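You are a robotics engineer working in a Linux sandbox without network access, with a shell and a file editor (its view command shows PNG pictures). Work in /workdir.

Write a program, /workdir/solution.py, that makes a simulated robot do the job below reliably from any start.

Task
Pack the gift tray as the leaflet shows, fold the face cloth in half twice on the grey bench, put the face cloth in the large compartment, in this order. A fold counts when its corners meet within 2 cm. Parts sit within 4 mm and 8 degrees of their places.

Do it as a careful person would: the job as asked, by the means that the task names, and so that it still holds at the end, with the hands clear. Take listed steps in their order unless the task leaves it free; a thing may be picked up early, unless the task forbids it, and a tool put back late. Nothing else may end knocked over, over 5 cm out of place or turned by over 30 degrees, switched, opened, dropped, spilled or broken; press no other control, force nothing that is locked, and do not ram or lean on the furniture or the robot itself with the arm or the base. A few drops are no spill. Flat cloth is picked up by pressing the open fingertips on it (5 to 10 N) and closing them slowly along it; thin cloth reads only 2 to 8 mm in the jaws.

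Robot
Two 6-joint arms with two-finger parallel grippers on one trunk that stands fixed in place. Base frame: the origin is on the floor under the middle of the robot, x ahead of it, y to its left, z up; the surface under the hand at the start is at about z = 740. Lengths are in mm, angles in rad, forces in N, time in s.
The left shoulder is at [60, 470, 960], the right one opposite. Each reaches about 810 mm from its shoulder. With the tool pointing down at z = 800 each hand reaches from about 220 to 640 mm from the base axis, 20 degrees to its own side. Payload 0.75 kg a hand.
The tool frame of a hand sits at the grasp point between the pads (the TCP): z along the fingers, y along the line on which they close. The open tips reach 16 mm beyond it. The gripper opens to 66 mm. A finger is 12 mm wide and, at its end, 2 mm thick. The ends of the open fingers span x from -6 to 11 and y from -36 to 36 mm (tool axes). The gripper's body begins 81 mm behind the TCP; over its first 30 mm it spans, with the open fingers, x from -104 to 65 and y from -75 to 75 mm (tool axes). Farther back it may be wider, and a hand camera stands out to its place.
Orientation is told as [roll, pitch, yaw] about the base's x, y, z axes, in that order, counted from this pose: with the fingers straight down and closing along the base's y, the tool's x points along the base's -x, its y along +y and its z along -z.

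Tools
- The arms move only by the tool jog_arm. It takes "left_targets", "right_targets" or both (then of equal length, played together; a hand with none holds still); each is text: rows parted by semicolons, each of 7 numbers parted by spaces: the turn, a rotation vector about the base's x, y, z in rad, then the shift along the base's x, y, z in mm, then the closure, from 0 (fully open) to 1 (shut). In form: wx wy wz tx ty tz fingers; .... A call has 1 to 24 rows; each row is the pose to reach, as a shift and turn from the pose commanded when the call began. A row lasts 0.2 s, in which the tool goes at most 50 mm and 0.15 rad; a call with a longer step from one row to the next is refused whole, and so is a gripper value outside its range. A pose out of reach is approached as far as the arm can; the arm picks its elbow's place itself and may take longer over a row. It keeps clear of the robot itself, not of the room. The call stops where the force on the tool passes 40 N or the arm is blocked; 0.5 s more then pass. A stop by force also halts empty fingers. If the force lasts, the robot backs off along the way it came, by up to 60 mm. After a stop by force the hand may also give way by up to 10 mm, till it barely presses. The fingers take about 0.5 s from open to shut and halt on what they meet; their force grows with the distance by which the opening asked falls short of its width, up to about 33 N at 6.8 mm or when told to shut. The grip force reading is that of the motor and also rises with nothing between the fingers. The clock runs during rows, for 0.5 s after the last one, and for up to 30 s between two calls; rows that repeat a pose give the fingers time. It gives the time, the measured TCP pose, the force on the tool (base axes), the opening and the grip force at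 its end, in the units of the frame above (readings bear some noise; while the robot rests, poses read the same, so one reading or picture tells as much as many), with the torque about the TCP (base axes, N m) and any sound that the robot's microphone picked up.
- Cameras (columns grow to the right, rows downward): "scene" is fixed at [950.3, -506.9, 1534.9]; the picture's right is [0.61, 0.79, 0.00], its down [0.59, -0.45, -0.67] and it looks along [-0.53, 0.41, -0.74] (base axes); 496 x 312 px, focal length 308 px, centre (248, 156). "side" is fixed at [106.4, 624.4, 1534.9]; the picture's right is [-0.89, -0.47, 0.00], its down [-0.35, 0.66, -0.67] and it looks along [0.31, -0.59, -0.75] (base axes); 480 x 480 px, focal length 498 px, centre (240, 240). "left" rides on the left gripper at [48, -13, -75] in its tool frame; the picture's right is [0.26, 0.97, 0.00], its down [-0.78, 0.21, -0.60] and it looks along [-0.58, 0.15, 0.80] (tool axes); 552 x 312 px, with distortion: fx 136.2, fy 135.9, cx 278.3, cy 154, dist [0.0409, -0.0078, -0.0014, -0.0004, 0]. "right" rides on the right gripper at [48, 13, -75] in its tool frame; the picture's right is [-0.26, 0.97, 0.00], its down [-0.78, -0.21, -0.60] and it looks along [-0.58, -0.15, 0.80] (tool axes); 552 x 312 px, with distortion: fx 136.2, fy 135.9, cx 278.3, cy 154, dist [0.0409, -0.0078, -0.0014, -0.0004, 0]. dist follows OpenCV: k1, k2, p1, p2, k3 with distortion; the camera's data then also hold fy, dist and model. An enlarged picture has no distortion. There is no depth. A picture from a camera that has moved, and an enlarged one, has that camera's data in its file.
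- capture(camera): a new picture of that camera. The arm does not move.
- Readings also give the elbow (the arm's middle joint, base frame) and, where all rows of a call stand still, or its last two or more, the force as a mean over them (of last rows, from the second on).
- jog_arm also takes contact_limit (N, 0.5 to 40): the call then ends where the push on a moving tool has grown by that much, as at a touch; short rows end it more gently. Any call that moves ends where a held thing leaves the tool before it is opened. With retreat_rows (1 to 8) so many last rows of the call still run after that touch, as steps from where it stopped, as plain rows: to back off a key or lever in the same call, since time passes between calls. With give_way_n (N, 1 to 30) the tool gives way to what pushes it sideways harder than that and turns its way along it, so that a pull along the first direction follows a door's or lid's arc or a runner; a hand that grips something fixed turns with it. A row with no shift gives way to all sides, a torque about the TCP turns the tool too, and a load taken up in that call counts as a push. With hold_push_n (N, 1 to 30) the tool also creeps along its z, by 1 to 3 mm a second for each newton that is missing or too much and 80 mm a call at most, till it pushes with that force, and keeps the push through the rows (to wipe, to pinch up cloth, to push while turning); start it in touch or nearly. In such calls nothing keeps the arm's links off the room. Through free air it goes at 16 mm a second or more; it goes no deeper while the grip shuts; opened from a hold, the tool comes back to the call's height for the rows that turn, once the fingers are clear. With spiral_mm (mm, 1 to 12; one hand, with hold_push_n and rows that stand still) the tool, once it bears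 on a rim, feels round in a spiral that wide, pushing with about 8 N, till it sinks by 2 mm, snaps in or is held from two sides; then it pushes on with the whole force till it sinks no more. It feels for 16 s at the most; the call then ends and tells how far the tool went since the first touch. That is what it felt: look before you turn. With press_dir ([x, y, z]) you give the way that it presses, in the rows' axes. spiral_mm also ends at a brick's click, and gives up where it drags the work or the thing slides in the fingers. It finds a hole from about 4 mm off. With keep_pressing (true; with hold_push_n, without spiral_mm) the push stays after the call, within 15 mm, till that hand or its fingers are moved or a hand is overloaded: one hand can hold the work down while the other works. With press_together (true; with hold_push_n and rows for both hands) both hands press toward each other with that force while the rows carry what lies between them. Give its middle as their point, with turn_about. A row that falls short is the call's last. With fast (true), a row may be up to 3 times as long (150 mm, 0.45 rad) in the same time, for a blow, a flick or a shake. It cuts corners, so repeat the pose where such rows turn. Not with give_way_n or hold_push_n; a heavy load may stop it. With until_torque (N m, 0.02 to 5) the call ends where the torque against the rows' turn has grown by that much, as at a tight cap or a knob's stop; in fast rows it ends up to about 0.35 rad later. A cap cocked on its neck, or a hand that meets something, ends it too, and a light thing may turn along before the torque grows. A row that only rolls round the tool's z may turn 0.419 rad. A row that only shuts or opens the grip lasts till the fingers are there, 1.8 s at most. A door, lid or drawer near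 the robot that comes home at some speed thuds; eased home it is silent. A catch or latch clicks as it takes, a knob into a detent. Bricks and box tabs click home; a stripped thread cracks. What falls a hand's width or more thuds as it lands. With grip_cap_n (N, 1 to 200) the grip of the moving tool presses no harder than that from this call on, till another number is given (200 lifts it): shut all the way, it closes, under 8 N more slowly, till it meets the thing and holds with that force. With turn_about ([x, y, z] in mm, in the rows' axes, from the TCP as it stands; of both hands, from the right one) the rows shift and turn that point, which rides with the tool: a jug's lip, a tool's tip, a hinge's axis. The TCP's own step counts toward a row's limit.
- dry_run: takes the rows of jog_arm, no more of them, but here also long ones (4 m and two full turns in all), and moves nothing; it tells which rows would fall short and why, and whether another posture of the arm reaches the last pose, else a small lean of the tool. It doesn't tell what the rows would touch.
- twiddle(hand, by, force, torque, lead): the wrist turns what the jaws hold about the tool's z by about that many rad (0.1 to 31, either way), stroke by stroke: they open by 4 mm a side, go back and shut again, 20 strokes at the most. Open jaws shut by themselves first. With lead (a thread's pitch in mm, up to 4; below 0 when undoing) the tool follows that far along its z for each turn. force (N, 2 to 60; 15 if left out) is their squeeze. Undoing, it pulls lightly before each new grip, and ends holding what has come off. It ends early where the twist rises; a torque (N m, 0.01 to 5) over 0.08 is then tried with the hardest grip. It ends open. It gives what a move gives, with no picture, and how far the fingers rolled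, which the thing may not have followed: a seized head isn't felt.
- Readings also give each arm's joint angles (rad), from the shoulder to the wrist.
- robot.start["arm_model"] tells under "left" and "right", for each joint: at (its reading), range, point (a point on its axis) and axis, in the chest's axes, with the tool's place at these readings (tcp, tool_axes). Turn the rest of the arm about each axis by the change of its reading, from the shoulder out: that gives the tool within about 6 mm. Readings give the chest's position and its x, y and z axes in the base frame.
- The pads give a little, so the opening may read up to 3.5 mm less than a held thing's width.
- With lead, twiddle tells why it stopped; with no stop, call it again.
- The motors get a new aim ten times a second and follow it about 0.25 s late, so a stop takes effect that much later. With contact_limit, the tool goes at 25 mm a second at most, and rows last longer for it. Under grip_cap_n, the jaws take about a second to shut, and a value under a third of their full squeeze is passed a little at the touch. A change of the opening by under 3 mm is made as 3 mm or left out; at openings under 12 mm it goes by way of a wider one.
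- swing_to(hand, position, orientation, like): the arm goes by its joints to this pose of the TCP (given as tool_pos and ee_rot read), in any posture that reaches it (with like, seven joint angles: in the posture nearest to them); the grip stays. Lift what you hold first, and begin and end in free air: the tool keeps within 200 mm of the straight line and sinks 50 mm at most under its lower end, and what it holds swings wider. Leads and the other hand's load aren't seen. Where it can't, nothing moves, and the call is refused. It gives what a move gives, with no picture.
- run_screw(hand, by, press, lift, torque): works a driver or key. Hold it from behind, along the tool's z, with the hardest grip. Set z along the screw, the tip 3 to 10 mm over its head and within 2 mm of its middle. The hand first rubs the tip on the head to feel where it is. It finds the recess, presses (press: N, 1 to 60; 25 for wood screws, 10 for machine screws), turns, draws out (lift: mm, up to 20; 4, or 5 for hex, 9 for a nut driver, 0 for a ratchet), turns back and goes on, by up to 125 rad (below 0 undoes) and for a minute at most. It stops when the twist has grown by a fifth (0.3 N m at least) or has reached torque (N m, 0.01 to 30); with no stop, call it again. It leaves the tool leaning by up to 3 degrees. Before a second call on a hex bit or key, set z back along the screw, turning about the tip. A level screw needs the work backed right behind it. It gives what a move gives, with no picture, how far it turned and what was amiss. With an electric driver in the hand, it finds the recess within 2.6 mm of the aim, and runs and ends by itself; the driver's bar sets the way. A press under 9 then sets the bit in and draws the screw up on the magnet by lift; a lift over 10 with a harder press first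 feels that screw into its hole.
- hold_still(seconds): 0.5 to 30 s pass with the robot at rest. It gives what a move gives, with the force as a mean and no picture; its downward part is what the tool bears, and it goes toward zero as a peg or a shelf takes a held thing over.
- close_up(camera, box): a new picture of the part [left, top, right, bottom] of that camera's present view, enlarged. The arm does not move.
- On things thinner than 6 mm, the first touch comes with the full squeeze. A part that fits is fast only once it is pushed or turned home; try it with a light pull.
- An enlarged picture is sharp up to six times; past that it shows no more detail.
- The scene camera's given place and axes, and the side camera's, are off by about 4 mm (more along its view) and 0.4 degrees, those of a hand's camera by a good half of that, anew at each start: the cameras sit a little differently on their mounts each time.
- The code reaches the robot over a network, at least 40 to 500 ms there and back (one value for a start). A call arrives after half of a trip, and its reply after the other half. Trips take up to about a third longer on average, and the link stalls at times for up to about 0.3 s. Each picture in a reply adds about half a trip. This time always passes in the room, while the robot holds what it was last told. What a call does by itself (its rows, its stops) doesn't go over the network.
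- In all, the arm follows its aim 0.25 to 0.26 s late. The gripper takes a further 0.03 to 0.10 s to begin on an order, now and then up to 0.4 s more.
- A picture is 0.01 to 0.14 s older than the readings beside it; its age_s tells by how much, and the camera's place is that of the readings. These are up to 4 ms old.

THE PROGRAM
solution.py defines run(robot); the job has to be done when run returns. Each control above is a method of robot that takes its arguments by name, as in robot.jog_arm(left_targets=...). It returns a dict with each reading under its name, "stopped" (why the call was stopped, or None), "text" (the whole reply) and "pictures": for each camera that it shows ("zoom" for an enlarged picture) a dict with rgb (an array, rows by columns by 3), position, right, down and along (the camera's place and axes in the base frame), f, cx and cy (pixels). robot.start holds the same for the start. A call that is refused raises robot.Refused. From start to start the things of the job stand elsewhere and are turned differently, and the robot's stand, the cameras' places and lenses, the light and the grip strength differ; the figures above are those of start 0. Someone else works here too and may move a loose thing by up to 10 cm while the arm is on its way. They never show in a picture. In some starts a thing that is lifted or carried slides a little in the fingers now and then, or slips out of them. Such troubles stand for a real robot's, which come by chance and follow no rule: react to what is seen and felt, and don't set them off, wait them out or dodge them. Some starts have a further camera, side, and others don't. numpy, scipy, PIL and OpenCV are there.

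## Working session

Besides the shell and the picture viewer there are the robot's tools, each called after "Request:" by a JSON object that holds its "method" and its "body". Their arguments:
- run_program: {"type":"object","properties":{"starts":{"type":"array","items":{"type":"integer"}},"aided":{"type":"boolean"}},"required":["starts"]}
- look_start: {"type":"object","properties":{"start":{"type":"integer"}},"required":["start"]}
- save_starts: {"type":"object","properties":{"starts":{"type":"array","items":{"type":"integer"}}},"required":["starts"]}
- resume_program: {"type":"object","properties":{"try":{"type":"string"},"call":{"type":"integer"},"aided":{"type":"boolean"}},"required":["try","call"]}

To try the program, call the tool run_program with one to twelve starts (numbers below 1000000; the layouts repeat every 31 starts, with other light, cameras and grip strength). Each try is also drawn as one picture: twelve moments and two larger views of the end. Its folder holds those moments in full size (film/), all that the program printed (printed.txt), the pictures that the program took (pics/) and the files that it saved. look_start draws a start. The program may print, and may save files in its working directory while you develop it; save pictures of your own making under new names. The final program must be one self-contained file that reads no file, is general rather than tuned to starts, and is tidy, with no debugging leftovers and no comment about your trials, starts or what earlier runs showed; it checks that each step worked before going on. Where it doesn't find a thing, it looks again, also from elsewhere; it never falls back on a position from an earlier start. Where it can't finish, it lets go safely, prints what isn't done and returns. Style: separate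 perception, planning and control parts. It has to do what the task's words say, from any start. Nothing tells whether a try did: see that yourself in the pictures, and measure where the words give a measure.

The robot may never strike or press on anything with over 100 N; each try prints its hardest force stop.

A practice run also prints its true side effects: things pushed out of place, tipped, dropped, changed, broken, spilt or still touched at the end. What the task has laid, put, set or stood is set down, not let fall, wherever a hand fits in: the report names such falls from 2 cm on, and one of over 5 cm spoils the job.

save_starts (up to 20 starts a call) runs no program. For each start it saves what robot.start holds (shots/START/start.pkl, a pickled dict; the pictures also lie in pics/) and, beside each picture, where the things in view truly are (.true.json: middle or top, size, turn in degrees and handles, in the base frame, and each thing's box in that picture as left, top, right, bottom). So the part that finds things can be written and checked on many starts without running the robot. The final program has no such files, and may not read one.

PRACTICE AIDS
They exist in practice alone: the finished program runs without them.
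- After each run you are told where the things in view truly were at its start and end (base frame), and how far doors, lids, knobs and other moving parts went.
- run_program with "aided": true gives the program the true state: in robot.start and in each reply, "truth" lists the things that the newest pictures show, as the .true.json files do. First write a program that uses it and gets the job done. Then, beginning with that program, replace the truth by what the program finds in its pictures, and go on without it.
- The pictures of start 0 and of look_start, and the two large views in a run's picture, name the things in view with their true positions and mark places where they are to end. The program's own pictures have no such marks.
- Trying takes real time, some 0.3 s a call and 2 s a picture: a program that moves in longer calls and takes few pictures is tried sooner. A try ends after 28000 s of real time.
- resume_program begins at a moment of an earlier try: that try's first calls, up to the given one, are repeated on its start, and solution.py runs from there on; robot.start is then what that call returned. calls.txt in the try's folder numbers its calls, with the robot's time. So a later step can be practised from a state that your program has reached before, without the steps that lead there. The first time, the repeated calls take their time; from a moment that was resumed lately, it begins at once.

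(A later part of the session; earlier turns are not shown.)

```bash
cd /workdir && ls && wc -l src/* && cat tools/mkc.sh tools/final.sh tools/p.sh tools/c.sh tools/var.sh && cat exp/p3.py exp/g1.py
```

```text
__pycache__
an
exp
pics
runs
shots
solution.py
src
start0
tmp
tools
   181 src/a_geometry.py
    75 src/b_models.py
   487 src/c_perception.py
    69 src/c_perception2.py
   143 src/d_planning.py
   108 src/d_planning2.py
   146 src/e_control.py
   446 src/f_packing.py
   364 src/g_folding.py
    17 src/z_main.py
  2036 total
#!/bin/sh
cd /workdir
python3 - <<'PY'
import glob,pickle,zlib,base64,os
out=[]
for f in sorted(glob.glob('runs/*/ck_*.pkl'))[-150:]:
    d=pickle.load(open(f,'rb')); d['run']=f.split('/')[1]; out.append(d)
open('tmp/_cks.py','w').write('\nCKS=%r\n'%base64.b64encode(zlib.compress(pickle.dumps(out[::-1]))).decode())
PY
cat src/*.py exp/dbg.py exp/spy2.py tmp/_cks.py exp/ck.py "$@" > solution.py; python3 -m py_compile solution.py
#!/bin/sh
cd /workdir; cat src/*.py | grep -v '#D$' | grep -v '^ *self\.log("' > ${1:-solution.py}; python3 -m py_compile ${1:-solution.py}
#!/bin/sh
sed 's/surprise//; s/   fit //' /workdir/runs/$1/out.txt | cut -c1-${2:-140} | grep -E "^  in|seated|STOP|not|LOST|REVIEW|TROUB|Error|real|down [lr]|NOTE|resight"
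#!/bin/sh
# c.sh run : compact cloth log
cd /workdir; date; tools/sh2.sh $1 | tail -n +${2:-14} | grep -v "^ pose\|^CHECKP\|^hover\|^under\|^ fit" | sed 's/| [lr] \[ *\(29[0-9]\|30[0-9]\)[^|]*//g'
#!/bin/sh
cd /workdir; echo "$1" > tmp/_var.py; tools/mkc.sh exp/g2.py tmp/_var.py
@staged
def run(cell,stage):
    f=Folder(cell); L,R=cell.left,cell.right; p=Packer(cell,f)
    try:
        cell.calibrate_cameras(); cell.survey_tray(); p.run(); cell.rest(L,R); ck_dump(cell,'packed')
        print('ALL DONE')
    except Trouble as t: print('TROUBLE',t)
    cell.withdraw()
@staged
def run(cell,stage):
    f=Folder(cell); L,R=cell.left,cell.right; p=Packer(cell,f)
    try:
        if stage is None:
            cell.calibrate_cameras(); cell.survey_tray(); p.run(); cell.rest(L,R); ck_dump(cell,'packed')
        if stage=='hem':
            if f.fold_once(): f.folds=1
            else: f.let_go()
        if stage in('once','twice'): f.folds=1+(stage=='twice'); f.centre=f.site-[68,-68*(f.folds-1)]
        f.run(); shot(cell,'end',apply(cell.world.place_of(cell.tray),np.zeros(3)),190)
        if stage is None: p.run()
        print('ALL DONE')
    except Trouble as t: print('TROUBLE',t)
    cell.withdraw(); f.log('END')
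_log=Folder.log
def _log2(s,tag):
    _log(s,tag)
    if tag=='HEM': ck_dump(s.cell,'hem')
    if tag in('STATE1','STATE2','FAILED','pair','hung'):
        c=[x for x in s.motion.robot.truth or [] if x['name']=='face cloth']
        shot(s.cell,tag,c[0]['centre'] if c else (*(s.site if s.centre is None else s.centre),760),260 if tag in('FAILED','hung') else 200)
Folder.log=_log2
def _after(name,stage):
    g=getattr(Folder,name)
    def h(s,*a):
        r=g(s,*a)
        if r: ck_dump(s.cell,stage)
        return r
    setattr(Folder,name,h)
_after('fold_once','once'); _after('fold_twice','twice')
```

```bash
cd /workdir && cat src/a_geometry.py src/b_models.py
```

```text
"""Pack the gift tray, fold the face cloth twice and lay it in the large compartment.

Lengths are in mm and angles in rad. A frame is a 4 x 4 matrix. A pose is the vector
[x, y, z, yaw, lean_x, lean_y] of the fingertips of a tool that points down but for its lean.
"""
import itertools
from collections import namedtuple

import cv2
import numpy as np
from scipy import ndimage
from scipy.spatial import ConvexHull
from scipy.spatial.transform import Rotation

BENCH = 740.0
HANDS = ("left", "right")


class Trouble(Exception):
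    """A step that could not be done."""


# ======================================================================== geometry

UP = np.array([0.0, 0.0, 1.0])
TOOL_DOWN = np.diag([-1.0, 1.0, -1.0])
FINGERTIPS = np.array([3.3, 0.0, 16.0])
WRIST = np.array([0.0, 0.0, -200.0])


def turn(vector):
    return cv2.Rodrigues(np.array(vector, float))[0]


def turn_vector(axes):
    return Rotation.from_matrix(axes).as_rotvec()


def nearest_turn(matrix):
    u, _, v = np.linalg.svd(matrix)
    return u @ v


def norm(vector):
    return np.linalg.norm(vector, axis=-1)


def unit(vector):
    return vector / np.maximum(norm(vector), 1e-9)[..., None]


def cross(first, second):
    """The cross product of vectors in a plane."""
    return first[..., 0] * second[..., 1] - first[..., 1] * second[..., 0]


def wrap(angle, period=2 * np.pi):
    return (angle + period / 2) % period - period / 2


def heading(angle):
    return np.array([np.cos(angle), np.sin(angle)])


def angle_of(vector):
    return np.arctan2(vector[1], vector[0])


def frame(origin, axes=np.eye(3)):
    result = np.eye(4)
    result[:3, :3], result[:3, 3] = axes, origin
    return result


def level_frame(x, y, z, yaw):
    return frame([x, y, z], turn(UP * yaw))


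def nudge(change):
    """The frame of a small shift and turn."""
    return frame(change[:3], turn(change[3:6]))


def inverse(rigid):
    return frame(-rigid[:3, :3].T @ rigid[:3, 3], rigid[:3, :3].T)


def apply(rigid, points):
    return points @ rigid[:3, :3].T + rigid[:3, 3]


def yaw_of(rigid):
    return angle_of(rigid[:, 0])


def tilt_of(rigid):
    return np.arccos(np.clip(rigid[2, 2], -1, 1))


def make_pose(place, z, yaw, lean=(0.0, 0.0)):
    return np.array([place[0], place[1], z, yaw, lean[0], lean[1]])


def raised(pose, by):
    return pose + np.array([0, 0, by, 0, 0, 0])


def tool_frame(pose):
    axes = turn([pose[5], -pose[4], 0]) @ turn(UP * pose[3]) @ TOOL_DOWN
    return frame(pose[:3] - axes @ FINGERTIPS, axes)


def drawn_back(pose, by):
    """The pose moved backward along the fingers."""
    return pose - np.r_[by * tool_frame(pose)[:3, 2], 0, 0, 0]


def wrist_of(pose):
    return apply(tool_frame(pose), WRIST)


def swung(pose, goal):
    """The pose with the goal's place and yaw that is reached from the given one by the wrist alone."""
    result = np.r_[goal[:2], pose[2], goal[3], pose[4:]]
    for _ in range(6):
        miss = wrist_of(result) - wrist_of(pose)
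        result += np.r_[0, 0, -miss[2], 0, miss[:2] / norm(FINGERTIPS - WRIST)]
    return result


def pose_of(tool, near_yaw):
    pointing = tool[:3, 2]
    lean = unit(pointing[:2]) * np.arccos(np.clip(-pointing[2], -1, 1))
    yaw = angle_of((turn([-lean[1], lean[0], 0]) @ tool[:3, :3] @ TOOL_DOWN)[:, 0])
    return np.r_[apply(tool, FINGERTIPS), near_yaw + wrap(yaw - near_yaw), lean]


class Arm:
    """Kinematics of one arm."""

    JOINTS = [0, 1, 3, 4, 5, 6]

    def __init__(self, model, chest):
        self.zero = np.array(model["at"])[self.JOINTS]
        self.points = np.array(model["point"])[self.JOINTS] + chest
        self.axes = unit(np.array(model["axis"])[self.JOINTS])
        self.tool = frame(np.array(model["tcp"]) + chest, nearest_turn(np.array(model["tool_axes"]).T))
        self.shoulder = self.points[1]

    def links(self, joints):
        link = np.eye(4)
        for point, axis, angle in zip(self.points, self.axes, joints - self.zero):
            axes = turn(axis * angle)
            link = link @ frame(point - axes @ point, axes)
            yield link

    def tool_at(self, joints):
        *_, last = self.links(joints)
        return last @ self.tool

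    def joints_for(self, target, joints):
        """The joint angles near the given ones that bring the tool nearest to the target."""
        for _ in range(25):
            links = list(self.links(joints))
            tool = links[-1] @ self.tool
            miss = np.r_[target[:3, 3] - tool[:3, 3], 200 * turn_vector(target[:3, :3] @ tool[:3, :3].T)]
            if norm(miss) < 0.02:
                break
            axes = np.array([link[:3, :3] @ axis for link, axis in zip(links, self.axes)])
            points = np.array([apply(link, point) for link, point in zip(links, self.points)])
            slopes = np.hstack([np.cross(axes, tool[:3, 3] - points), 200 * axes]).T
            step = np.linalg.solve(slopes.T @ slopes + 25 * np.eye(6), slopes.T @ miss)
            joints = joints + step / max(1.0, abs(step).max() / 0.3)
        return joints

    def bearing(self, place):
        return angle_of(np.asarray(place)[:2] - self.shoulder[:2])

    def stretch(self, pose):
        """How far the wrist is from the shoulder in this pose."""
        return norm(wrist_of(pose) - self.shoulder)


# ================================================================= the things' shapes

def block(x, y, z):
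    """Corners of the box with these three ranges."""
    return np.array(list(itertools.product(x, y, z)), float)


def ring(radius, z, centre=(0.0, 0.0), count=32):
    return np.array([[*(centre + radius * heading(a)), z] for a in np.arange(count) * 2 * np.pi / count])


def rounded_block(length, width, height, corner, foot, brim):
    """Points of a box on z = 0 whose upright, lower and upper edges are rounded with these radii."""
    centres = itertools.product((corner - length / 2, length / 2 - corner), (corner - width / 2, width / 2 - corner))
    levels = [(z, radius * inset) for rise, inset in ((0, 1), (0.3, 0.3), (1, 0))
              for z, radius in ((rise * foot, foot), (height - rise * brim, brim))]
    points = np.vstack([ring(corner - inset, z, centre, 16) for centre in centres for z, inset in levels])
    return points[ConvexHull(points).vertices]


def rim(length, width, z, centre=(0.0, 0.0)):
    """Points every few mm round a level rectangle."""
    xs, ys = (middle + np.linspace(-size / 2, size / 2, int(size / 3)) for middle, size in zip(centre, (length, width)))
    return np.vstack([block(xs, ys[[0, -1]], [z]), block(xs[[0, -1]], ys, [z])])


class Shape:
    """Convex pieces, and the mix of log red, green and blue that is higher inside them than around them.

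    Steps of that mix outside its span come from shading or from other things.
    """

    def __init__(self, name, size, pieces, contrast, colours=(), hollows=(), span=(-9, 9)):
        self.name, self.size, self.pieces = name, np.array(size, float), pieces
        self.contrast, self.span, self.colours, self.hollows = np.array(contrast), span, colours, hollows

    @property
    def body(self):
        """Points whose hull is what the shape hides."""
        points = np.vstack(self.pieces)
        return np.vstack([points, points * [1, 1, 0]]) if self is LIGHT else points


def finger_pieces(gap):
    """The ends of both fingers, in the tool's frame."""
    finger = np.array([[-1.6, 0.2, 16], [8.2, 0.2, 16], [-1.6, 2.2, 16], [8.2, 2.2, 16],
                       [-13, 3.3, -16], [14.4, 3.3, -16], [-13, 17.2, -16], [14.4, 17.2, -16]])
    return [(finger + [0, gap / 2, 0]) * [1, side, 1] for side in (1, -1)]


INSERT_TOP, TRAY_FLOOR, WELLS_X, WELLS_Y = 11.4, 4.0, -93.2, 79.5
LARGE_COMPARTMENT, COMPARTMENT_SIZE = np.array([50.0, 0.0, TRAY_FLOOR]), np.array([182.0, 212.0])
INSERT_WINDOW = [block((-141.5, -44.5), (-107, 107), [z]) for z in (INSERT_TOP, 28)]
TRAY_WALLS = np.vstack([rim(287, 217, 28), rim(100, 217, 28, (WELLS_X, 0))])
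TRAY = Shape("gift tray", (290, 220, 28), [block((-145, 145), (-108.6, 108.6), (0, 28))], (0.4, 0, -1),
             ["brown", "teal", "pink"],
             [block((WELLS_X - 30.4, WELLS_X + 30.4), (-52.2, 52.2), [INSERT_TOP]),
              ring(20, INSERT_TOP, (WELLS_X, WELLS_Y)), ring(20, INSERT_TOP, (WELLS_X, -WELLS_Y))])
DISH = Shape("soap dish", (102, 58, 18), [rounded_block(102, 58, 18, 8.5, 5, 2)], (-1, 1, 0), ["teal"], span=(-0.02, 0.18))
SLAT_PITCH = 19.6
RACK = Shape("slatted rack", (88, 48, 23),
             [block((-44, 44), (16 * side, 24 * side), (0, 16.5)) for side in (1, -1)]
             + [block((x - 4.8, x + 4.8), (-24, 24), (16.5, 23)) for x in SLAT_PITCH * np.arange(-2, 3)],
             (1, 0, -1), ["brown"])
SOAP = Shape("guest soap", (66, 44, 22), [rounded_block(66, 44, 22, 3.5, 3, 3)], (1.2, -0.7, 0.5), ["pink"])
LIGHT = Shape("tea light", (38, 38, 24), [ring(18.9, 24)], (1, -1, 0), ["pink"])
FINGERS = Shape("fingers", (0, 0, 0), [], (-0.3, -0.3, -0.3))


def distance_to(shape, place, spots):
    """How far places on the bench are from the footprint of a shape."""
    local = (spots - place[:2, 3]) @ place[:2, :2]
    return norm(local) - shape.size[0] / 2 if shape is LIGHT else norm(np.maximum(abs(local) - shape.size[:2] / 2, 0))
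```

```bash
cd /workdir && cat src/c_perception.py
```

```text
# ====================================================================== perception

class View:
    """An undistorted picture with its camera's data."""

    def __init__(self, camera, picture, joints=None, opening=None):
        self.camera, self.joints, self.opening = camera, joints, opening
        self.read_frame = camera_frame(picture)
        self.focal, self.centre = picture["f"], np.array([picture["cx"], picture["cy"]]) - 0.5
        self.rgb = cv2.GaussianBlur(picture["rgb"].astype(np.float32), (0, 0), 0.7)
        self.log = np.log(self.rgb + 12)
        tint = np.ptp(self.log, axis=2)
        level = self.log.mean(axis=2)
        self.white = np.median(self.log[(tint < max(0.16, np.percentile(tint, 3))) & (level > 4.3)]
                               if ((tint < 0.16) & (level > 4.3)).mean() > 0.03 else np.full((1, 3), 5.0), axis=0)
        dark = (level < min(self.white.mean() - 0.62, 4.35)) & (tint < 0.2)
        self.robot = cv2.dilate(cv2.morphologyEx(dark.astype(np.uint8), cv2.MORPH_OPEN, np.ones((5, 5))),
                                np.ones((5, 5)))

    def pixels(self, points):
        """Where points in the camera's axes show."""
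        return self.centre + self.focal * points[..., :2] / np.maximum(points[..., 2:], 1.0)

    def sample(self, image, pixels):
        """The image at these pixels; NaN outside it."""
        maps = pixels.astype(np.float32)
        return cv2.remap(image.astype(np.float32), maps[..., 0], maps[..., 1], cv2.INTER_LINEAR,
                         borderMode=cv2.BORDER_CONSTANT, borderValue=(np.nan,) * 4)

    def coloured(self, colours):
        """Mask of the pixels of some colour classes."""
        log = cv2.GaussianBlur(self.log, (0, 0), 0.7) - self.white
        red, blue, level = log[..., 0] - log[..., 1], log[..., 2] - log[..., 1], log.mean(axis=2)
        masks = {"teal": (red < -0.13) & (blue > -0.2) & (blue < 0.1),
                 "brown": (red - blue > 0.24) & (red > 0.06) & (blue < -0.11) & (blue < -0.6 * red),
                 "pink": (red > 0.11) & (blue > -0.4 * red - 0.05) & (blue < 0.55 * red),
                 "purple": (blue > 0.14) & (red > 0.06) & (blue > 0.9 * red)}
        return np.any([masks[colour] for colour in colours], axis=0) & (level > -1.45)


def camera_frame(picture):
    return frame(picture["position"], nearest_turn(np.array([picture[k] for k in ("right", "down", "along")]).T))


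class Plan:
    """A map of the bench as seen from above."""

    def __init__(self, low, high, cell):
        self.low, self.cell = np.array(low, float), cell
        self.places = np.stack(np.meshgrid(*(np.arange(a, b, cell) for a, b in zip(low, high))), axis=-1)

    def drawn(self, view, camera, image, z):
        """The image laid on the level z; NaN where the view does not reach."""
        points = np.concatenate([self.places, np.full(self.places.shape[:2] + (1,), z)], axis=-1)
        return view.sample(image, view.pixels(apply(inverse(camera), points)).clip(-9, 9999))

    def disc(self, diameter):
        return cv2.getStructuringElement(cv2.MORPH_ELLIPSE, (int(diameter / self.cell) | 1,) * 2)

    def outlines(self, mask):
        """The outlines of the mask's patches, the largest first."""
        found = cv2.findContours(mask.astype(np.uint8), cv2.RETR_EXTERNAL, cv2.CHAIN_APPROX_NONE)[0]
        return [self.low + self.cell * c[:, 0] for c in sorted(found, key=cv2.contourArea, reverse=True)]


def stencils(shape, yaw, cell):
    """Pairs of masks: where the shape's colour should show from above, and where it should not."""
    border = 20 if shape is TRAY else 11
    half = int((norm(shape.size[:2]) / 2 + border) / cell) + 1
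    grid = np.stack(np.meshgrid(*[np.arange(-half, half + 1) * cell] * 2), axis=-1)
    x, y = grid @ heading(yaw), grid @ heading(yaw + np.pi / 2)
    beyond = norm(grid) - 19 if shape is LIGHT else np.maximum(abs(x) - shape.size[0] / 2, abs(y) - shape.size[1] / 2)
    inside, outside = beyond < -1, (beyond > 3) & (beyond < border)
    if shape is not TRAY:
        return [(inside, outside)]
    insert = (abs(x - WELLS_X) < 46) & (abs(y) < 104)
    cut_out = (abs(x - WELLS_X) < 27) & (abs(y) < 49)
    return [(inside & ~insert, outside), (cut_out, insert & (abs(x - WELLS_X) > 30))]


def sightings(view, camera, shape, low, high, count=3):
    """Places in an area that look like the shape, as (score, place, yaw), the likeliest first."""
    margin = shape.size[0] / 2 + 25
    plan = Plan(np.asarray(low) - margin, np.asarray(high) + margin, 5.0 if shape is TRAY else 2.5)
    z = BENCH + shape.size[2] * (1.0 if shape is LIGHT else 0.5)
    seen = (plan.drawn(view, camera, view.robot, z) < 0.5).astype(np.float32)
    mask = (plan.drawn(view, camera, view.coloured(shape.colours), z) > 0.5).astype(np.float32)
    if shape is not TRAY:
        mask = cv2.morphologyEx(mask, cv2.MORPH_CLOSE, plan.disc(17))

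    def share(stencil):
        kernel = (stencil / stencil.sum()).astype(np.float32)
        visible, coloured = (cv2.filter2D(image, -1, kernel, borderType=cv2.BORDER_CONSTANT)
                             for image in (seen, mask * seen))
        return (coloured + 0.15 * (1 - visible)) / (visible + 0.3 * (1 - visible))

    yaws = [0.0] if shape is LIGHT else np.radians(np.arange(0, 360 if shape is TRAY else 180, 7.5))
    scores = [np.mean([share(inside) - share(outside) for inside, outside in stencils(shape, yaw, plan.cell)], axis=0)
              for yaw in yaws]
    best, which = np.max(scores, axis=0), np.argmax(scores, axis=0)
    best[~((plan.places >= low) & (plan.places <= high)).all(axis=2)] = 0
    result = []
    while len(result) < count and best.max() > 0.42:
        peak = np.unravel_index(best.argmax(), best.shape)
        result.append((best[peak], plan.places[peak], yaws[which[peak]]))
        best[norm(plan.places - plan.places[peak]) < 0.45 * (shape.size[0] + shape.size[1])] = 0
    return result


def covered_bench(world, views, plan, colours):
    """Mask of the cells that show one of the colours in some view and bare bench in none."""
    result = np.zeros(plan.places.shape[:2], bool)
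    for z in (BENCH + 3, BENCH + 22):
        taken, bare = np.zeros_like(result), np.zeros_like(result)
        for view in views:
            camera = world.camera(view)
            shown = plan.drawn(view, camera, view.coloured(colours), z)
            taken |= shown > 0.5
            bare |= (shown < 0.5) & (plan.drawn(view, camera, view.robot, z) < 0.5)
        result |= taken & ~bare
    return cv2.morphologyEx(result.astype(np.uint8), cv2.MORPH_OPEN, plan.disc(12)) > 0


def cloth_beside(view, camera, shape, place, margin):
    """The places on a part, or within a margin of it, at which the cloth shows."""
    plan = Plan(place[:2, 3] - 75, place[:2, 3] + 75, 2.0)
    mask = (plan.drawn(view, camera, view.coloured(["purple"]), BENCH + 12) > 0.5).astype(np.uint8)
    spots = plan.places[cv2.morphologyEx(mask, cv2.MORPH_OPEN, plan.disc(8)) > 0]
    return spots[distance_to(shape, place, spots) < margin]


def flat_outline(piece, to_camera):
    """The piece's corners that make its outline, in order, and where they lie in the picture plane."""
    points = apply(to_camera, piece)
    flat = points[:, :2] / np.maximum(points[:, 2:], 1.0)
    order = cv2.convexHull((flat * 1000).astype(np.float32), returnPoints=False)[:, 0]
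    return piece[order], flat[order]


def covered(flat_points, outline, margin=0.0):
    """Which points of the picture plane lie within a convex outline."""
    sides = unit(np.roll(outline, -1, axis=0) - outline)
    return (cross(sides, flat_points[:, None] - outline) > -margin).all(axis=1)


def rim_points(piece, to_camera, spacing):
    """Points along the piece's outline, with their places and outward normals in the picture plane."""
    corners, flat = flat_outline(piece, to_camera)
    following = np.roll(corners, -1, axis=0)
    lengths = np.maximum(norm(following - corners), 1e-6)
    ends = np.cumsum(lengths)
    along = np.arange(spacing / 2, ends[-1], spacing)
    side = np.searchsorted(ends, along)
    points = following[side] + (corners - following)[side] * ((ends[side] - along) / lengths[side])[:, None]
    tangents = unit(np.roll(flat, -1, axis=0) - flat)[side]
    seen = apply(to_camera, points)
    ahead = seen[:, 2] > 15
    return points[ahead], seen[ahead, :2] / seen[ahead, 2:], (tangents[:, ::-1] * [1, -1])[ahead]


def visible_rims(view, thing, to_camera, screens):
    """Points of the thing's outline that nothing hides, with their outward normals in the picture."""
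    shape = thing.shape
    pieces = finger_pieces(view.opening) if shape is FINGERS else shape.pieces
    outlines = [flat_outline(piece, to_camera)[1] for piece in pieces]
    pixel = 1 / view.focal
    groups = []
    for k, piece in enumerate(pieces):
        points, flat, normals = rim_points(piece, to_camera, 1.2 if shape is FINGERS else shape.size[1] / 30)
        free = points[:, 2] > (-12 if shape is FINGERS else thing.sunk - 0.1)
        for other in outlines[:k] + outlines[k + 1:]:
            free &= ~covered(flat + 3 * pixel * normals, other, 1.5 * pixel)
        groups.append((points[free], flat[free], normals[free]))
    if shape is TRAY:
        floor, brim = INSERT_WINDOW
        for piece, window, sign in [(floor, brim, -1), (brim, floor, -1)] + [(cut, brim, 1) for cut in shape.hollows]:
            points, flat, normals = rim_points(piece, to_camera, 3.0 if sign > 0 else 5.0)
            free = covered(flat, flat_outline(window, to_camera)[1], -3 * pixel)
            groups.append((points[free], flat[free], sign * normals[free]))
    points, flat, normals = (np.concatenate(column) for column in zip(*groups))
    pixels = view.centre + view.focal * flat
    free = ((pixels > 6) & (pixels < np.array(view.robot.shape[::-1]) - 7)).all(axis=1)
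    for screen in screens:
        free &= ~covered(flat, screen, 4 * pixel)
    if shape is not FINGERS:
        free[free] = view.robot[tuple(pixels[free].round().astype(int).T[::-1])] == 0
    return points[free], pixels[free], normals[free]


def find_edges(view, shape, pixels, normals, reach):
    """How far along each normal the shape's edge lies, in pixels; NaN where none shows within reach."""
    offsets = np.arange(-np.ceil(reach.max()) - 5, np.ceil(reach.max()) + 5.1, 0.5)
    lines = pixels[:, None] + offsets[:, None] * normals[:, None]
    profile = view.sample(((view.log - view.white) @ shape.contrast).clip(*shape.span), lines)
    if shape is not FINGERS:
        profile[~(view.sample(view.robot, lines) < 0.5)] = np.nan
    smooth = ndimage.uniform_filter1d(np.nan_to_num(profile), 4, axis=1) + 0 * profile
    steps = np.nan_to_num(smooth[:, 6:-14] + smooth[:, 7:-13] - smooth[:, 14:-6] - smooth[:, 15:-5]) / 2
    middles = offsets[10:-10]
    steps[abs(middles) > reach[:, None] + 0.5] = 0
    best = np.argmax(steps * np.exp(-0.5 * (middles / reach[:, None]) ** 2), axis=1)
    rows = np.arange(len(pixels))
    colours = np.nan_to_num(view.sample(view.rgb, lines))[rows[:, None], best[:, None] + np.arange(4, 17)]
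    across = colours[:, :2].mean(axis=1) - colours[:, -2:].mean(axis=1)
    slopes = np.einsum("nkc,nc->nk", -np.diff(colours, axis=1), across)
    slopes = np.maximum(slopes - 0.3 * slopes.max(axis=1, keepdims=True), 0) + 1e-9
    fine = slopes @ np.arange(-2.75, 3, 0.5) / slopes.sum(axis=1)
    return np.where(steps[rows, best] > 0.07, middles[best] + fine, np.nan)


def top_face(view, shape, to_camera, margin):
    """A plan of the shape's top face with a margin round it, and the redness that the view shows on it."""
    half = shape.size[:2] / 2 + margin
    plan = Plan(-half, half + 0.1, 0.5)
    redness = (view.log - view.white) @ np.array([1, -1, 0], np.float32)
    return plan, np.nan_to_num(plan.drawn(view, inverse(to_camera), redness, shape.size[2]))


def find_pattern(view, thing, to_camera):
    """Points of the thing's top face and the pixels at which its pattern shows them, once along each picture axis."""
    plan, face = top_face(view, thing.shape, to_camera, 16)
    match, pattern = max(((cv2.minMaxLoc(cv2.matchTemplate(face, pattern, cv2.TM_CCOEFF_NORMED)), pattern)
                          for pattern in (thing.pattern, thing.pattern[::-1, ::-1].copy())), key=lambda pair: pair[0][1])
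    warp = np.array([[1, 0, match[3][0]], [0, 1, match[3][1]], [0, 0, 1]], np.float32)
    try:
        likeness, warp = cv2.findTransformECC(pattern, face, warp, cv2.MOTION_HOMOGRAPHY, (3, 40, 1e-4), None, 5)
    except cv2.error:
        return None
    if likeness < 0.85:
        return None
    size = np.array(pattern.shape[::-1]) - 1
    cells = block(*np.linspace((0, 0), size, 4).T, [0])[:, :2]
    seen = plan.low + plan.cell * cv2.perspectiveTransform(cells[None], warp)[0]
    points, seen = (np.c_[flat, np.full(len(flat), thing.shape.size[2])] for flat in (plan.cell * (cells - size / 2), seen))
    return points.repeat(2, axis=0), view.pixels(apply(to_camera, seen)).repeat(2, axis=0), np.tile(np.eye(2), (len(seen), 1))


class Belief:
    """A Gaussian over named blocks of small corrections."""

    def __init__(self):
        self.blocks, self.mean, self.spread = {}, np.zeros(0), np.zeros((0, 0))

    def fade(self, name, keep, deviations):
        """Keeps a share of what is known of a block and adds fresh doubt."""
        if name not in self.blocks:
            self.blocks[name] = len(self.mean) + np.arange(len(deviations))
            self.mean = np.pad(self.mean, (0, len(deviations)))
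            self.spread = np.pad(self.spread, (0, len(deviations)))
        index = self.blocks[name]
        self.mean[index] *= keep
        self.spread[index] *= keep
        self.spread[:, index] *= keep
        self.spread[index, index] += np.square(deviations)


class Thing:
    """A thing's place: in the base frame, or in the tool's frame of the hand that holds it.

    sunk is how deep it sits in something else; contents gives the places, in its frame, of the things in it.
    pattern is the look of its top face, taken from a view in which the share clarity of its outline was found.
    """

    def __init__(self, shape):
        self.shape, self.base, self.holder = shape, None, None
        self.sunk, self.contents = 0.0, {}
        self.pattern, self.clarity = None, 0.0


Fit = namedtuple("Fit", "mean spread shares")


class World:
    """What is known of the arms' errors and the things' places, and its upkeep from pictures."""

    JOINT_ERROR = np.radians([1.2, 1.0, 1.2, 3.0, 2.0, 2.0])
    JOINT_PLAY = np.radians([0.08, 0.08, 0.1, 0.2, 0.2, 0.2])
    MOUNT_ERROR = [2.5, 2.5, 2.5, 0.003, 0.003, 0.003]

    def __init__(self, start):
        self.arms = {hand: Arm(start["arm_model"][hand], np.array(start["chest position"])) for hand in HANDS}
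        self.joints = {hand: np.array(start[hand + "_joint angles"])[Arm.JOINTS] for hand in HANDS}
        self.openings = {hand: start[hand + "_opening"] for hand in HANDS}
        self.mounts = {hand: inverse(self.arms[hand].tool_at(self.joints[hand]))
                       @ camera_frame(start["pictures"][hand]) for hand in HANDS}
        self.belief = Belief()
        self.belief.fade("scene", 0, [4, 4, 6, 0.007, 0.007, 0.007])
        for hand in HANDS:
            self.belief.fade((hand, "joints"), 0, self.JOINT_ERROR)
            self.belief.fade((hand, "play"), 0, self.JOINT_PLAY)
            self.belief.fade((hand, "mount"), 0, self.MOUNT_ERROR)

    def part(self, name, mean=None):
        return (self.belief.mean if mean is None else mean)[self.belief.blocks[name]]

    def joint_offsets(self, hand, mean=None):
        return self.part((hand, "joints"), mean) + self.part((hand, "play"), mean)

    def arm_moved(self, hand, joints):
        """Takes a new reading; joints that have moved may sit differently in their play."""
        moved = norm(joints - self.joints[hand])
        keep = np.exp(-moved / 0.25)
        self.belief.fade((hand, "play"), keep, self.JOINT_PLAY * np.sqrt(1 - keep ** 2))
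        self.belief.fade((hand, "joints"), 1, np.full(6, 0.0012 * np.sqrt(moved)))
        self.joints[hand] = joints

    def tool(self, hand):
        return self.arms[hand].tool_at(self.joints[hand] + self.joint_offsets(hand))

    def camera(self, view, mean=None):
        if view.camera not in HANDS:
            return view.read_frame @ nudge(self.part(view.camera, mean))
        arm = self.arms[view.camera]
        error = arm.tool_at(view.joints + self.joint_offsets(view.camera, mean)) @ inverse(arm.tool_at(view.joints))
        return error @ view.read_frame @ nudge(self.part((view.camera, "mount"), mean))

    def place_of(self, thing):
        own = thing.base @ nudge(self.part(thing))
        return self.tool(thing.holder) @ own if thing.holder else own

    def put(self, thing, base, deviations, holder=None, sunk=0.0):
        thing.base, thing.holder, thing.sunk = base, holder, sunk
        self.belief.fade(thing, 0, deviations)

    def lay(self, thing, place, yaw, doubt, z=BENCH):
        """Notes that the thing lies level at about this place."""
        self.put(thing, level_frame(*place, z, yaw), [doubt, doubt, 0.2, 0.002, 0.002, min(doubt / 60, 0.3)])

    def jostled(self, thing):
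        """Notes that the thing may have been pushed a little."""
        self.belief.fade(thing, 1, [2.5, 2.5, 0, 0, 0, 0.012])

    def to_camera(self, view, things, mean):
        """Each thing's frame in the camera's axes."""
        from_base = inverse(self.camera(view, mean))
        result = []
        for thing in things:
            own = np.eye(4) if thing.shape is FINGERS else thing.base @ nudge(self.part(thing, mean))
            if thing.holder or thing.shape is FINGERS:
                result.append(inverse(self.mounts[view.camera] @ nudge(self.part((view.camera, "mount"), mean))) @ own)
            else:
                result.append(from_base @ own)
        return result

    def fit(self, view, things, reach, guess=None, by_pattern=True):
        """Fits the things, given from front to back, to the picture: by their patterns, or else by their outlines.

        Returns the new mean and spread and, for each thing, the share of its outline that was found.
        """
        names = [(view.camera, kind) for kind in ("joints", "play", "mount")] if view.camera in HANDS else [view.camera]
        index = np.concatenate([self.belief.blocks[name] for name in names + things if name in self.belief.blocks])
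        prior = np.linalg.inv(self.belief.spread)
        mean = self.belief.mean.copy() if guess is None else guess
        for within in (reach, *np.geomspace(reach, 1.0, int(2 * np.log(reach)) + 2), 0.5):
            edges = self.edges(view, things, mean, within, by_pattern)
            found = np.concatenate([~np.isnan(edge[3]) for edge in edges])
            doubt, wide = (np.concatenate([edge[k] for edge in edges]) for k in (4, 5))
            misses = self.misses(view, things, edges, mean)
            slopes = np.zeros((len(misses), len(mean)))
            for k in index:
                slopes[:, k] = (self.misses(view, things, edges, mean + 1e-5 * np.eye(len(mean))[k]) - misses) / 1e-5
            step = np.zeros(len(mean))
            for scale in np.maximum([wide, wide / 2, wide / 3, wide / 4], 0.7):
                weights = found / (1 + ((misses + slopes @ step) / scale) ** 2) ** 2 / doubt ** 2
                information = prior + slopes.T * weights @ slopes
                step = np.linalg.solve(information, prior @ (self.belief.mean - mean) - slopes.T @ (weights * misses))
            mean = mean + step
        close = np.split(found & (abs(misses + slopes @ step) < 1.5), np.cumsum([len(e[0]) for e in edges])[:-1])
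        return Fit(mean, np.linalg.inv(information), [part.sum() / max(len(part), 25) for part in close])

    def edges(self, view, things, mean, reach, by_pattern):
        """For each thing: its points, their pixels and directions, the offsets found along these, doubts and reaches."""
        result, screens = [], []
        if view.camera in HANDS and things[0].shape is not FINGERS:
            to_camera = self.to_camera(view, [Thing(FINGERS)], mean)[0]
            screens = [flat_outline(piece, to_camera)[1] for piece in finger_pieces(view.opening)]
        for thing, to_camera in zip(things, self.to_camera(view, things, mean)):
            screens += [flat_outline(other.shape.body, to_camera @ place)[1] for other, place in thing.contents.items()]
            marks = by_pattern and thing.pattern is not None and find_pattern(view, thing, to_camera)
            points, pixels, normals = marks or visible_rims(view, thing, to_camera, screens)
            scale = view.focal / apply(to_camera, points)[:, 2]
            wide = np.clip(reach * scale, 2.5, 45)
            offsets = np.zeros(len(points))
            if len(points) and not marks:
                offsets = find_edges(view, thing.shape, pixels, normals, wide)
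            doubt = np.hypot(0.35, 0.2 * scale) * np.sqrt(1 + len(points) / 12)
            result.append((points, pixels, normals, offsets, doubt, wide))
            if thing.shape is not FINGERS:
                screens.append(flat_outline(thing.shape.body, to_camera)[1])
        return result

    def misses(self, view, things, edges, mean):
        return np.concatenate([((view.pixels(apply(to_camera, points)) - pixels) * normals).sum(axis=1)
                               - np.nan_to_num(offsets) for to_camera, (points, pixels, normals, offsets, *_)
                               in zip(self.to_camera(view, things, mean), edges)])

    def sound_fit(self, view, things, reach, guess=None, least=0.5, by_pattern=True):
        """The fit, if it finds that share of every thing within reach and is believable; else None.

        The rack may fit better a slat farther on.
        """
        fit = self.fit(view, things, reach, guess, by_pattern)
        if things[0].shape is RACK and 0.3 < fit.shares[0] < 0.8:
            pitch = SLAT_PITCH * np.eye(len(fit.mean))[self.belief.blocks[things[0]][0]]
            for other in [self.fit(view, things, reach, fit.mean + side * pitch) for side in (1, -1)]:
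                fit = other if other.shares[0] > fit.shares[0] + 0.08 else fit
        change = fit.mean - self.belief.mean
        return fit if min(fit.shares) >= least and change @ np.linalg.solve(self.belief.spread, change) < 60 else None

    def adopt(self, fit):
        if fit:
            self.belief.mean, self.belief.spread = fit.mean, (fit.spread + fit.spread.T) / 2
        return bool(fit)

    def update(self, view, things, reach, guess=None, least=0.5):
        """Takes the picture in, if it fits. The soap's pattern is learnt from the clearest view of its outline."""
        first = things[0]
        if first.shape is SOAP and not first.holder and first.clarity < 0.9:
            fit = self.sound_fit(view, things, reach, guess, max(0.85, first.clarity) if first.clarity else least, False)
            if self.adopt(fit):
                first.pattern = top_face(view, first.shape, self.to_camera(view, [first], fit.mean)[0], -3.5)[1]
                first.clarity = fit.shares[0]
            if fit or not first.clarity:
                return bool(fit)
        return self.adopt(self.sound_fit(view, things, reach, guess, least))

    def remeasure(self, view, things, base, doubts, least=0.5, **setting):
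        """Measures the first thing anew, from a supposed place and with the least of the doubts that lets it fit well."""
        best = None
        for deviations in doubts:
            self.put(things[0], base, deviations, **setting)
            fit = self.sound_fit(view, things, 3.5 + deviations[0], least=least)
            if fit and (not best or fit.shares[0] > best.shares[0] + 0.12):
                best = fit
            if best and best.shares[0] > 0.8:
                break
        self.put(things[0], base, doubts[0], **setting)
        return self.adopt(best)

    def update_at(self, view, thing, place, yaw, level=True):
        """Updates with a thing that was sighted, moved or not: level on the bench, or else lying on something."""
        before = (thing.base, self.belief.mean.copy(), self.belief.spread.copy())
        period = 2 * np.pi if thing.shape is TRAY else np.pi
        turned = 0.0 if thing.shape is LIGHT else wrap(yaw - yaw_of(thing.base), period)
        guess = self.belief.mean.copy()
        guess[self.belief.blocks[thing]] = [*apply(inverse(thing.base), np.array([*place, BENCH]))[:2], 0, 0, 0, turned]
        if level and abs(thing.base[2, 3] - BENCH) < 1 and self.update(view, [thing], 8, guess):
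            return True
        if level:
            self.lay(thing, place, yaw, 20)
        else:
            eye, spot = self.camera(view)[:3, 3], np.array([*place, BENCH + thing.shape.size[2] / 2])
            spot += (eye - spot) * 12 / (eye[2] - spot[2])
            self.put(thing, level_frame(*spot[:2], BENCH + 12, yaw), [12, 12, 9, 0.2, 0.2, 0.25])
        if self.update(view, [thing], 8):
            return True
        thing.base, self.belief.mean, self.belief.spread = before
        return False

    def outline_points(self, thing):
        half = thing.shape.size / 2
        return apply(self.place_of(thing), block((-half[0], half[0]), (-half[1], half[1]), (0, 2 * half[2])))


class Eyes:
    """Takes pictures."""

    def __init__(self, robot, world):
        self.robot, self.world = robot, world

    def look(self, camera, points=None, margin=12):
        """A picture of the camera's whole view, or of the part in which the points show."""
        first = self.robot.start["pictures"][camera]
        size = np.array(first["rgb"].shape[1::-1], float)
        low, high = np.zeros(2), size
        if points is not None:
            place = self.world.tool(camera) @ self.world.mounts[camera] if camera in HANDS else camera_frame(first)
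            seen = apply(inverse(place), points)
            pixels = [first["cx"], first["cy"]] + first["f"] * seen[:, :2] / np.maximum(seen[:, 2:], 10)
            low, high = (pixels.min(axis=0) - margin).clip(0, size), (pixels.max(axis=0) + margin).clip(0, size)
            half = size / 2 * np.clip(max((high - low) / size), 0.3, 1.0)
            middle = ((low + high) / 2).clip(half, size - half)
            low, high = middle - half, middle + half
        reply = self.robot.close_up(camera=camera, box=[round(float(value), 1) for value in (*low, *high)])
        return View(camera, reply["pictures"]["zoom"], self.world.joints.get(camera), self.world.openings.get(camera))
```

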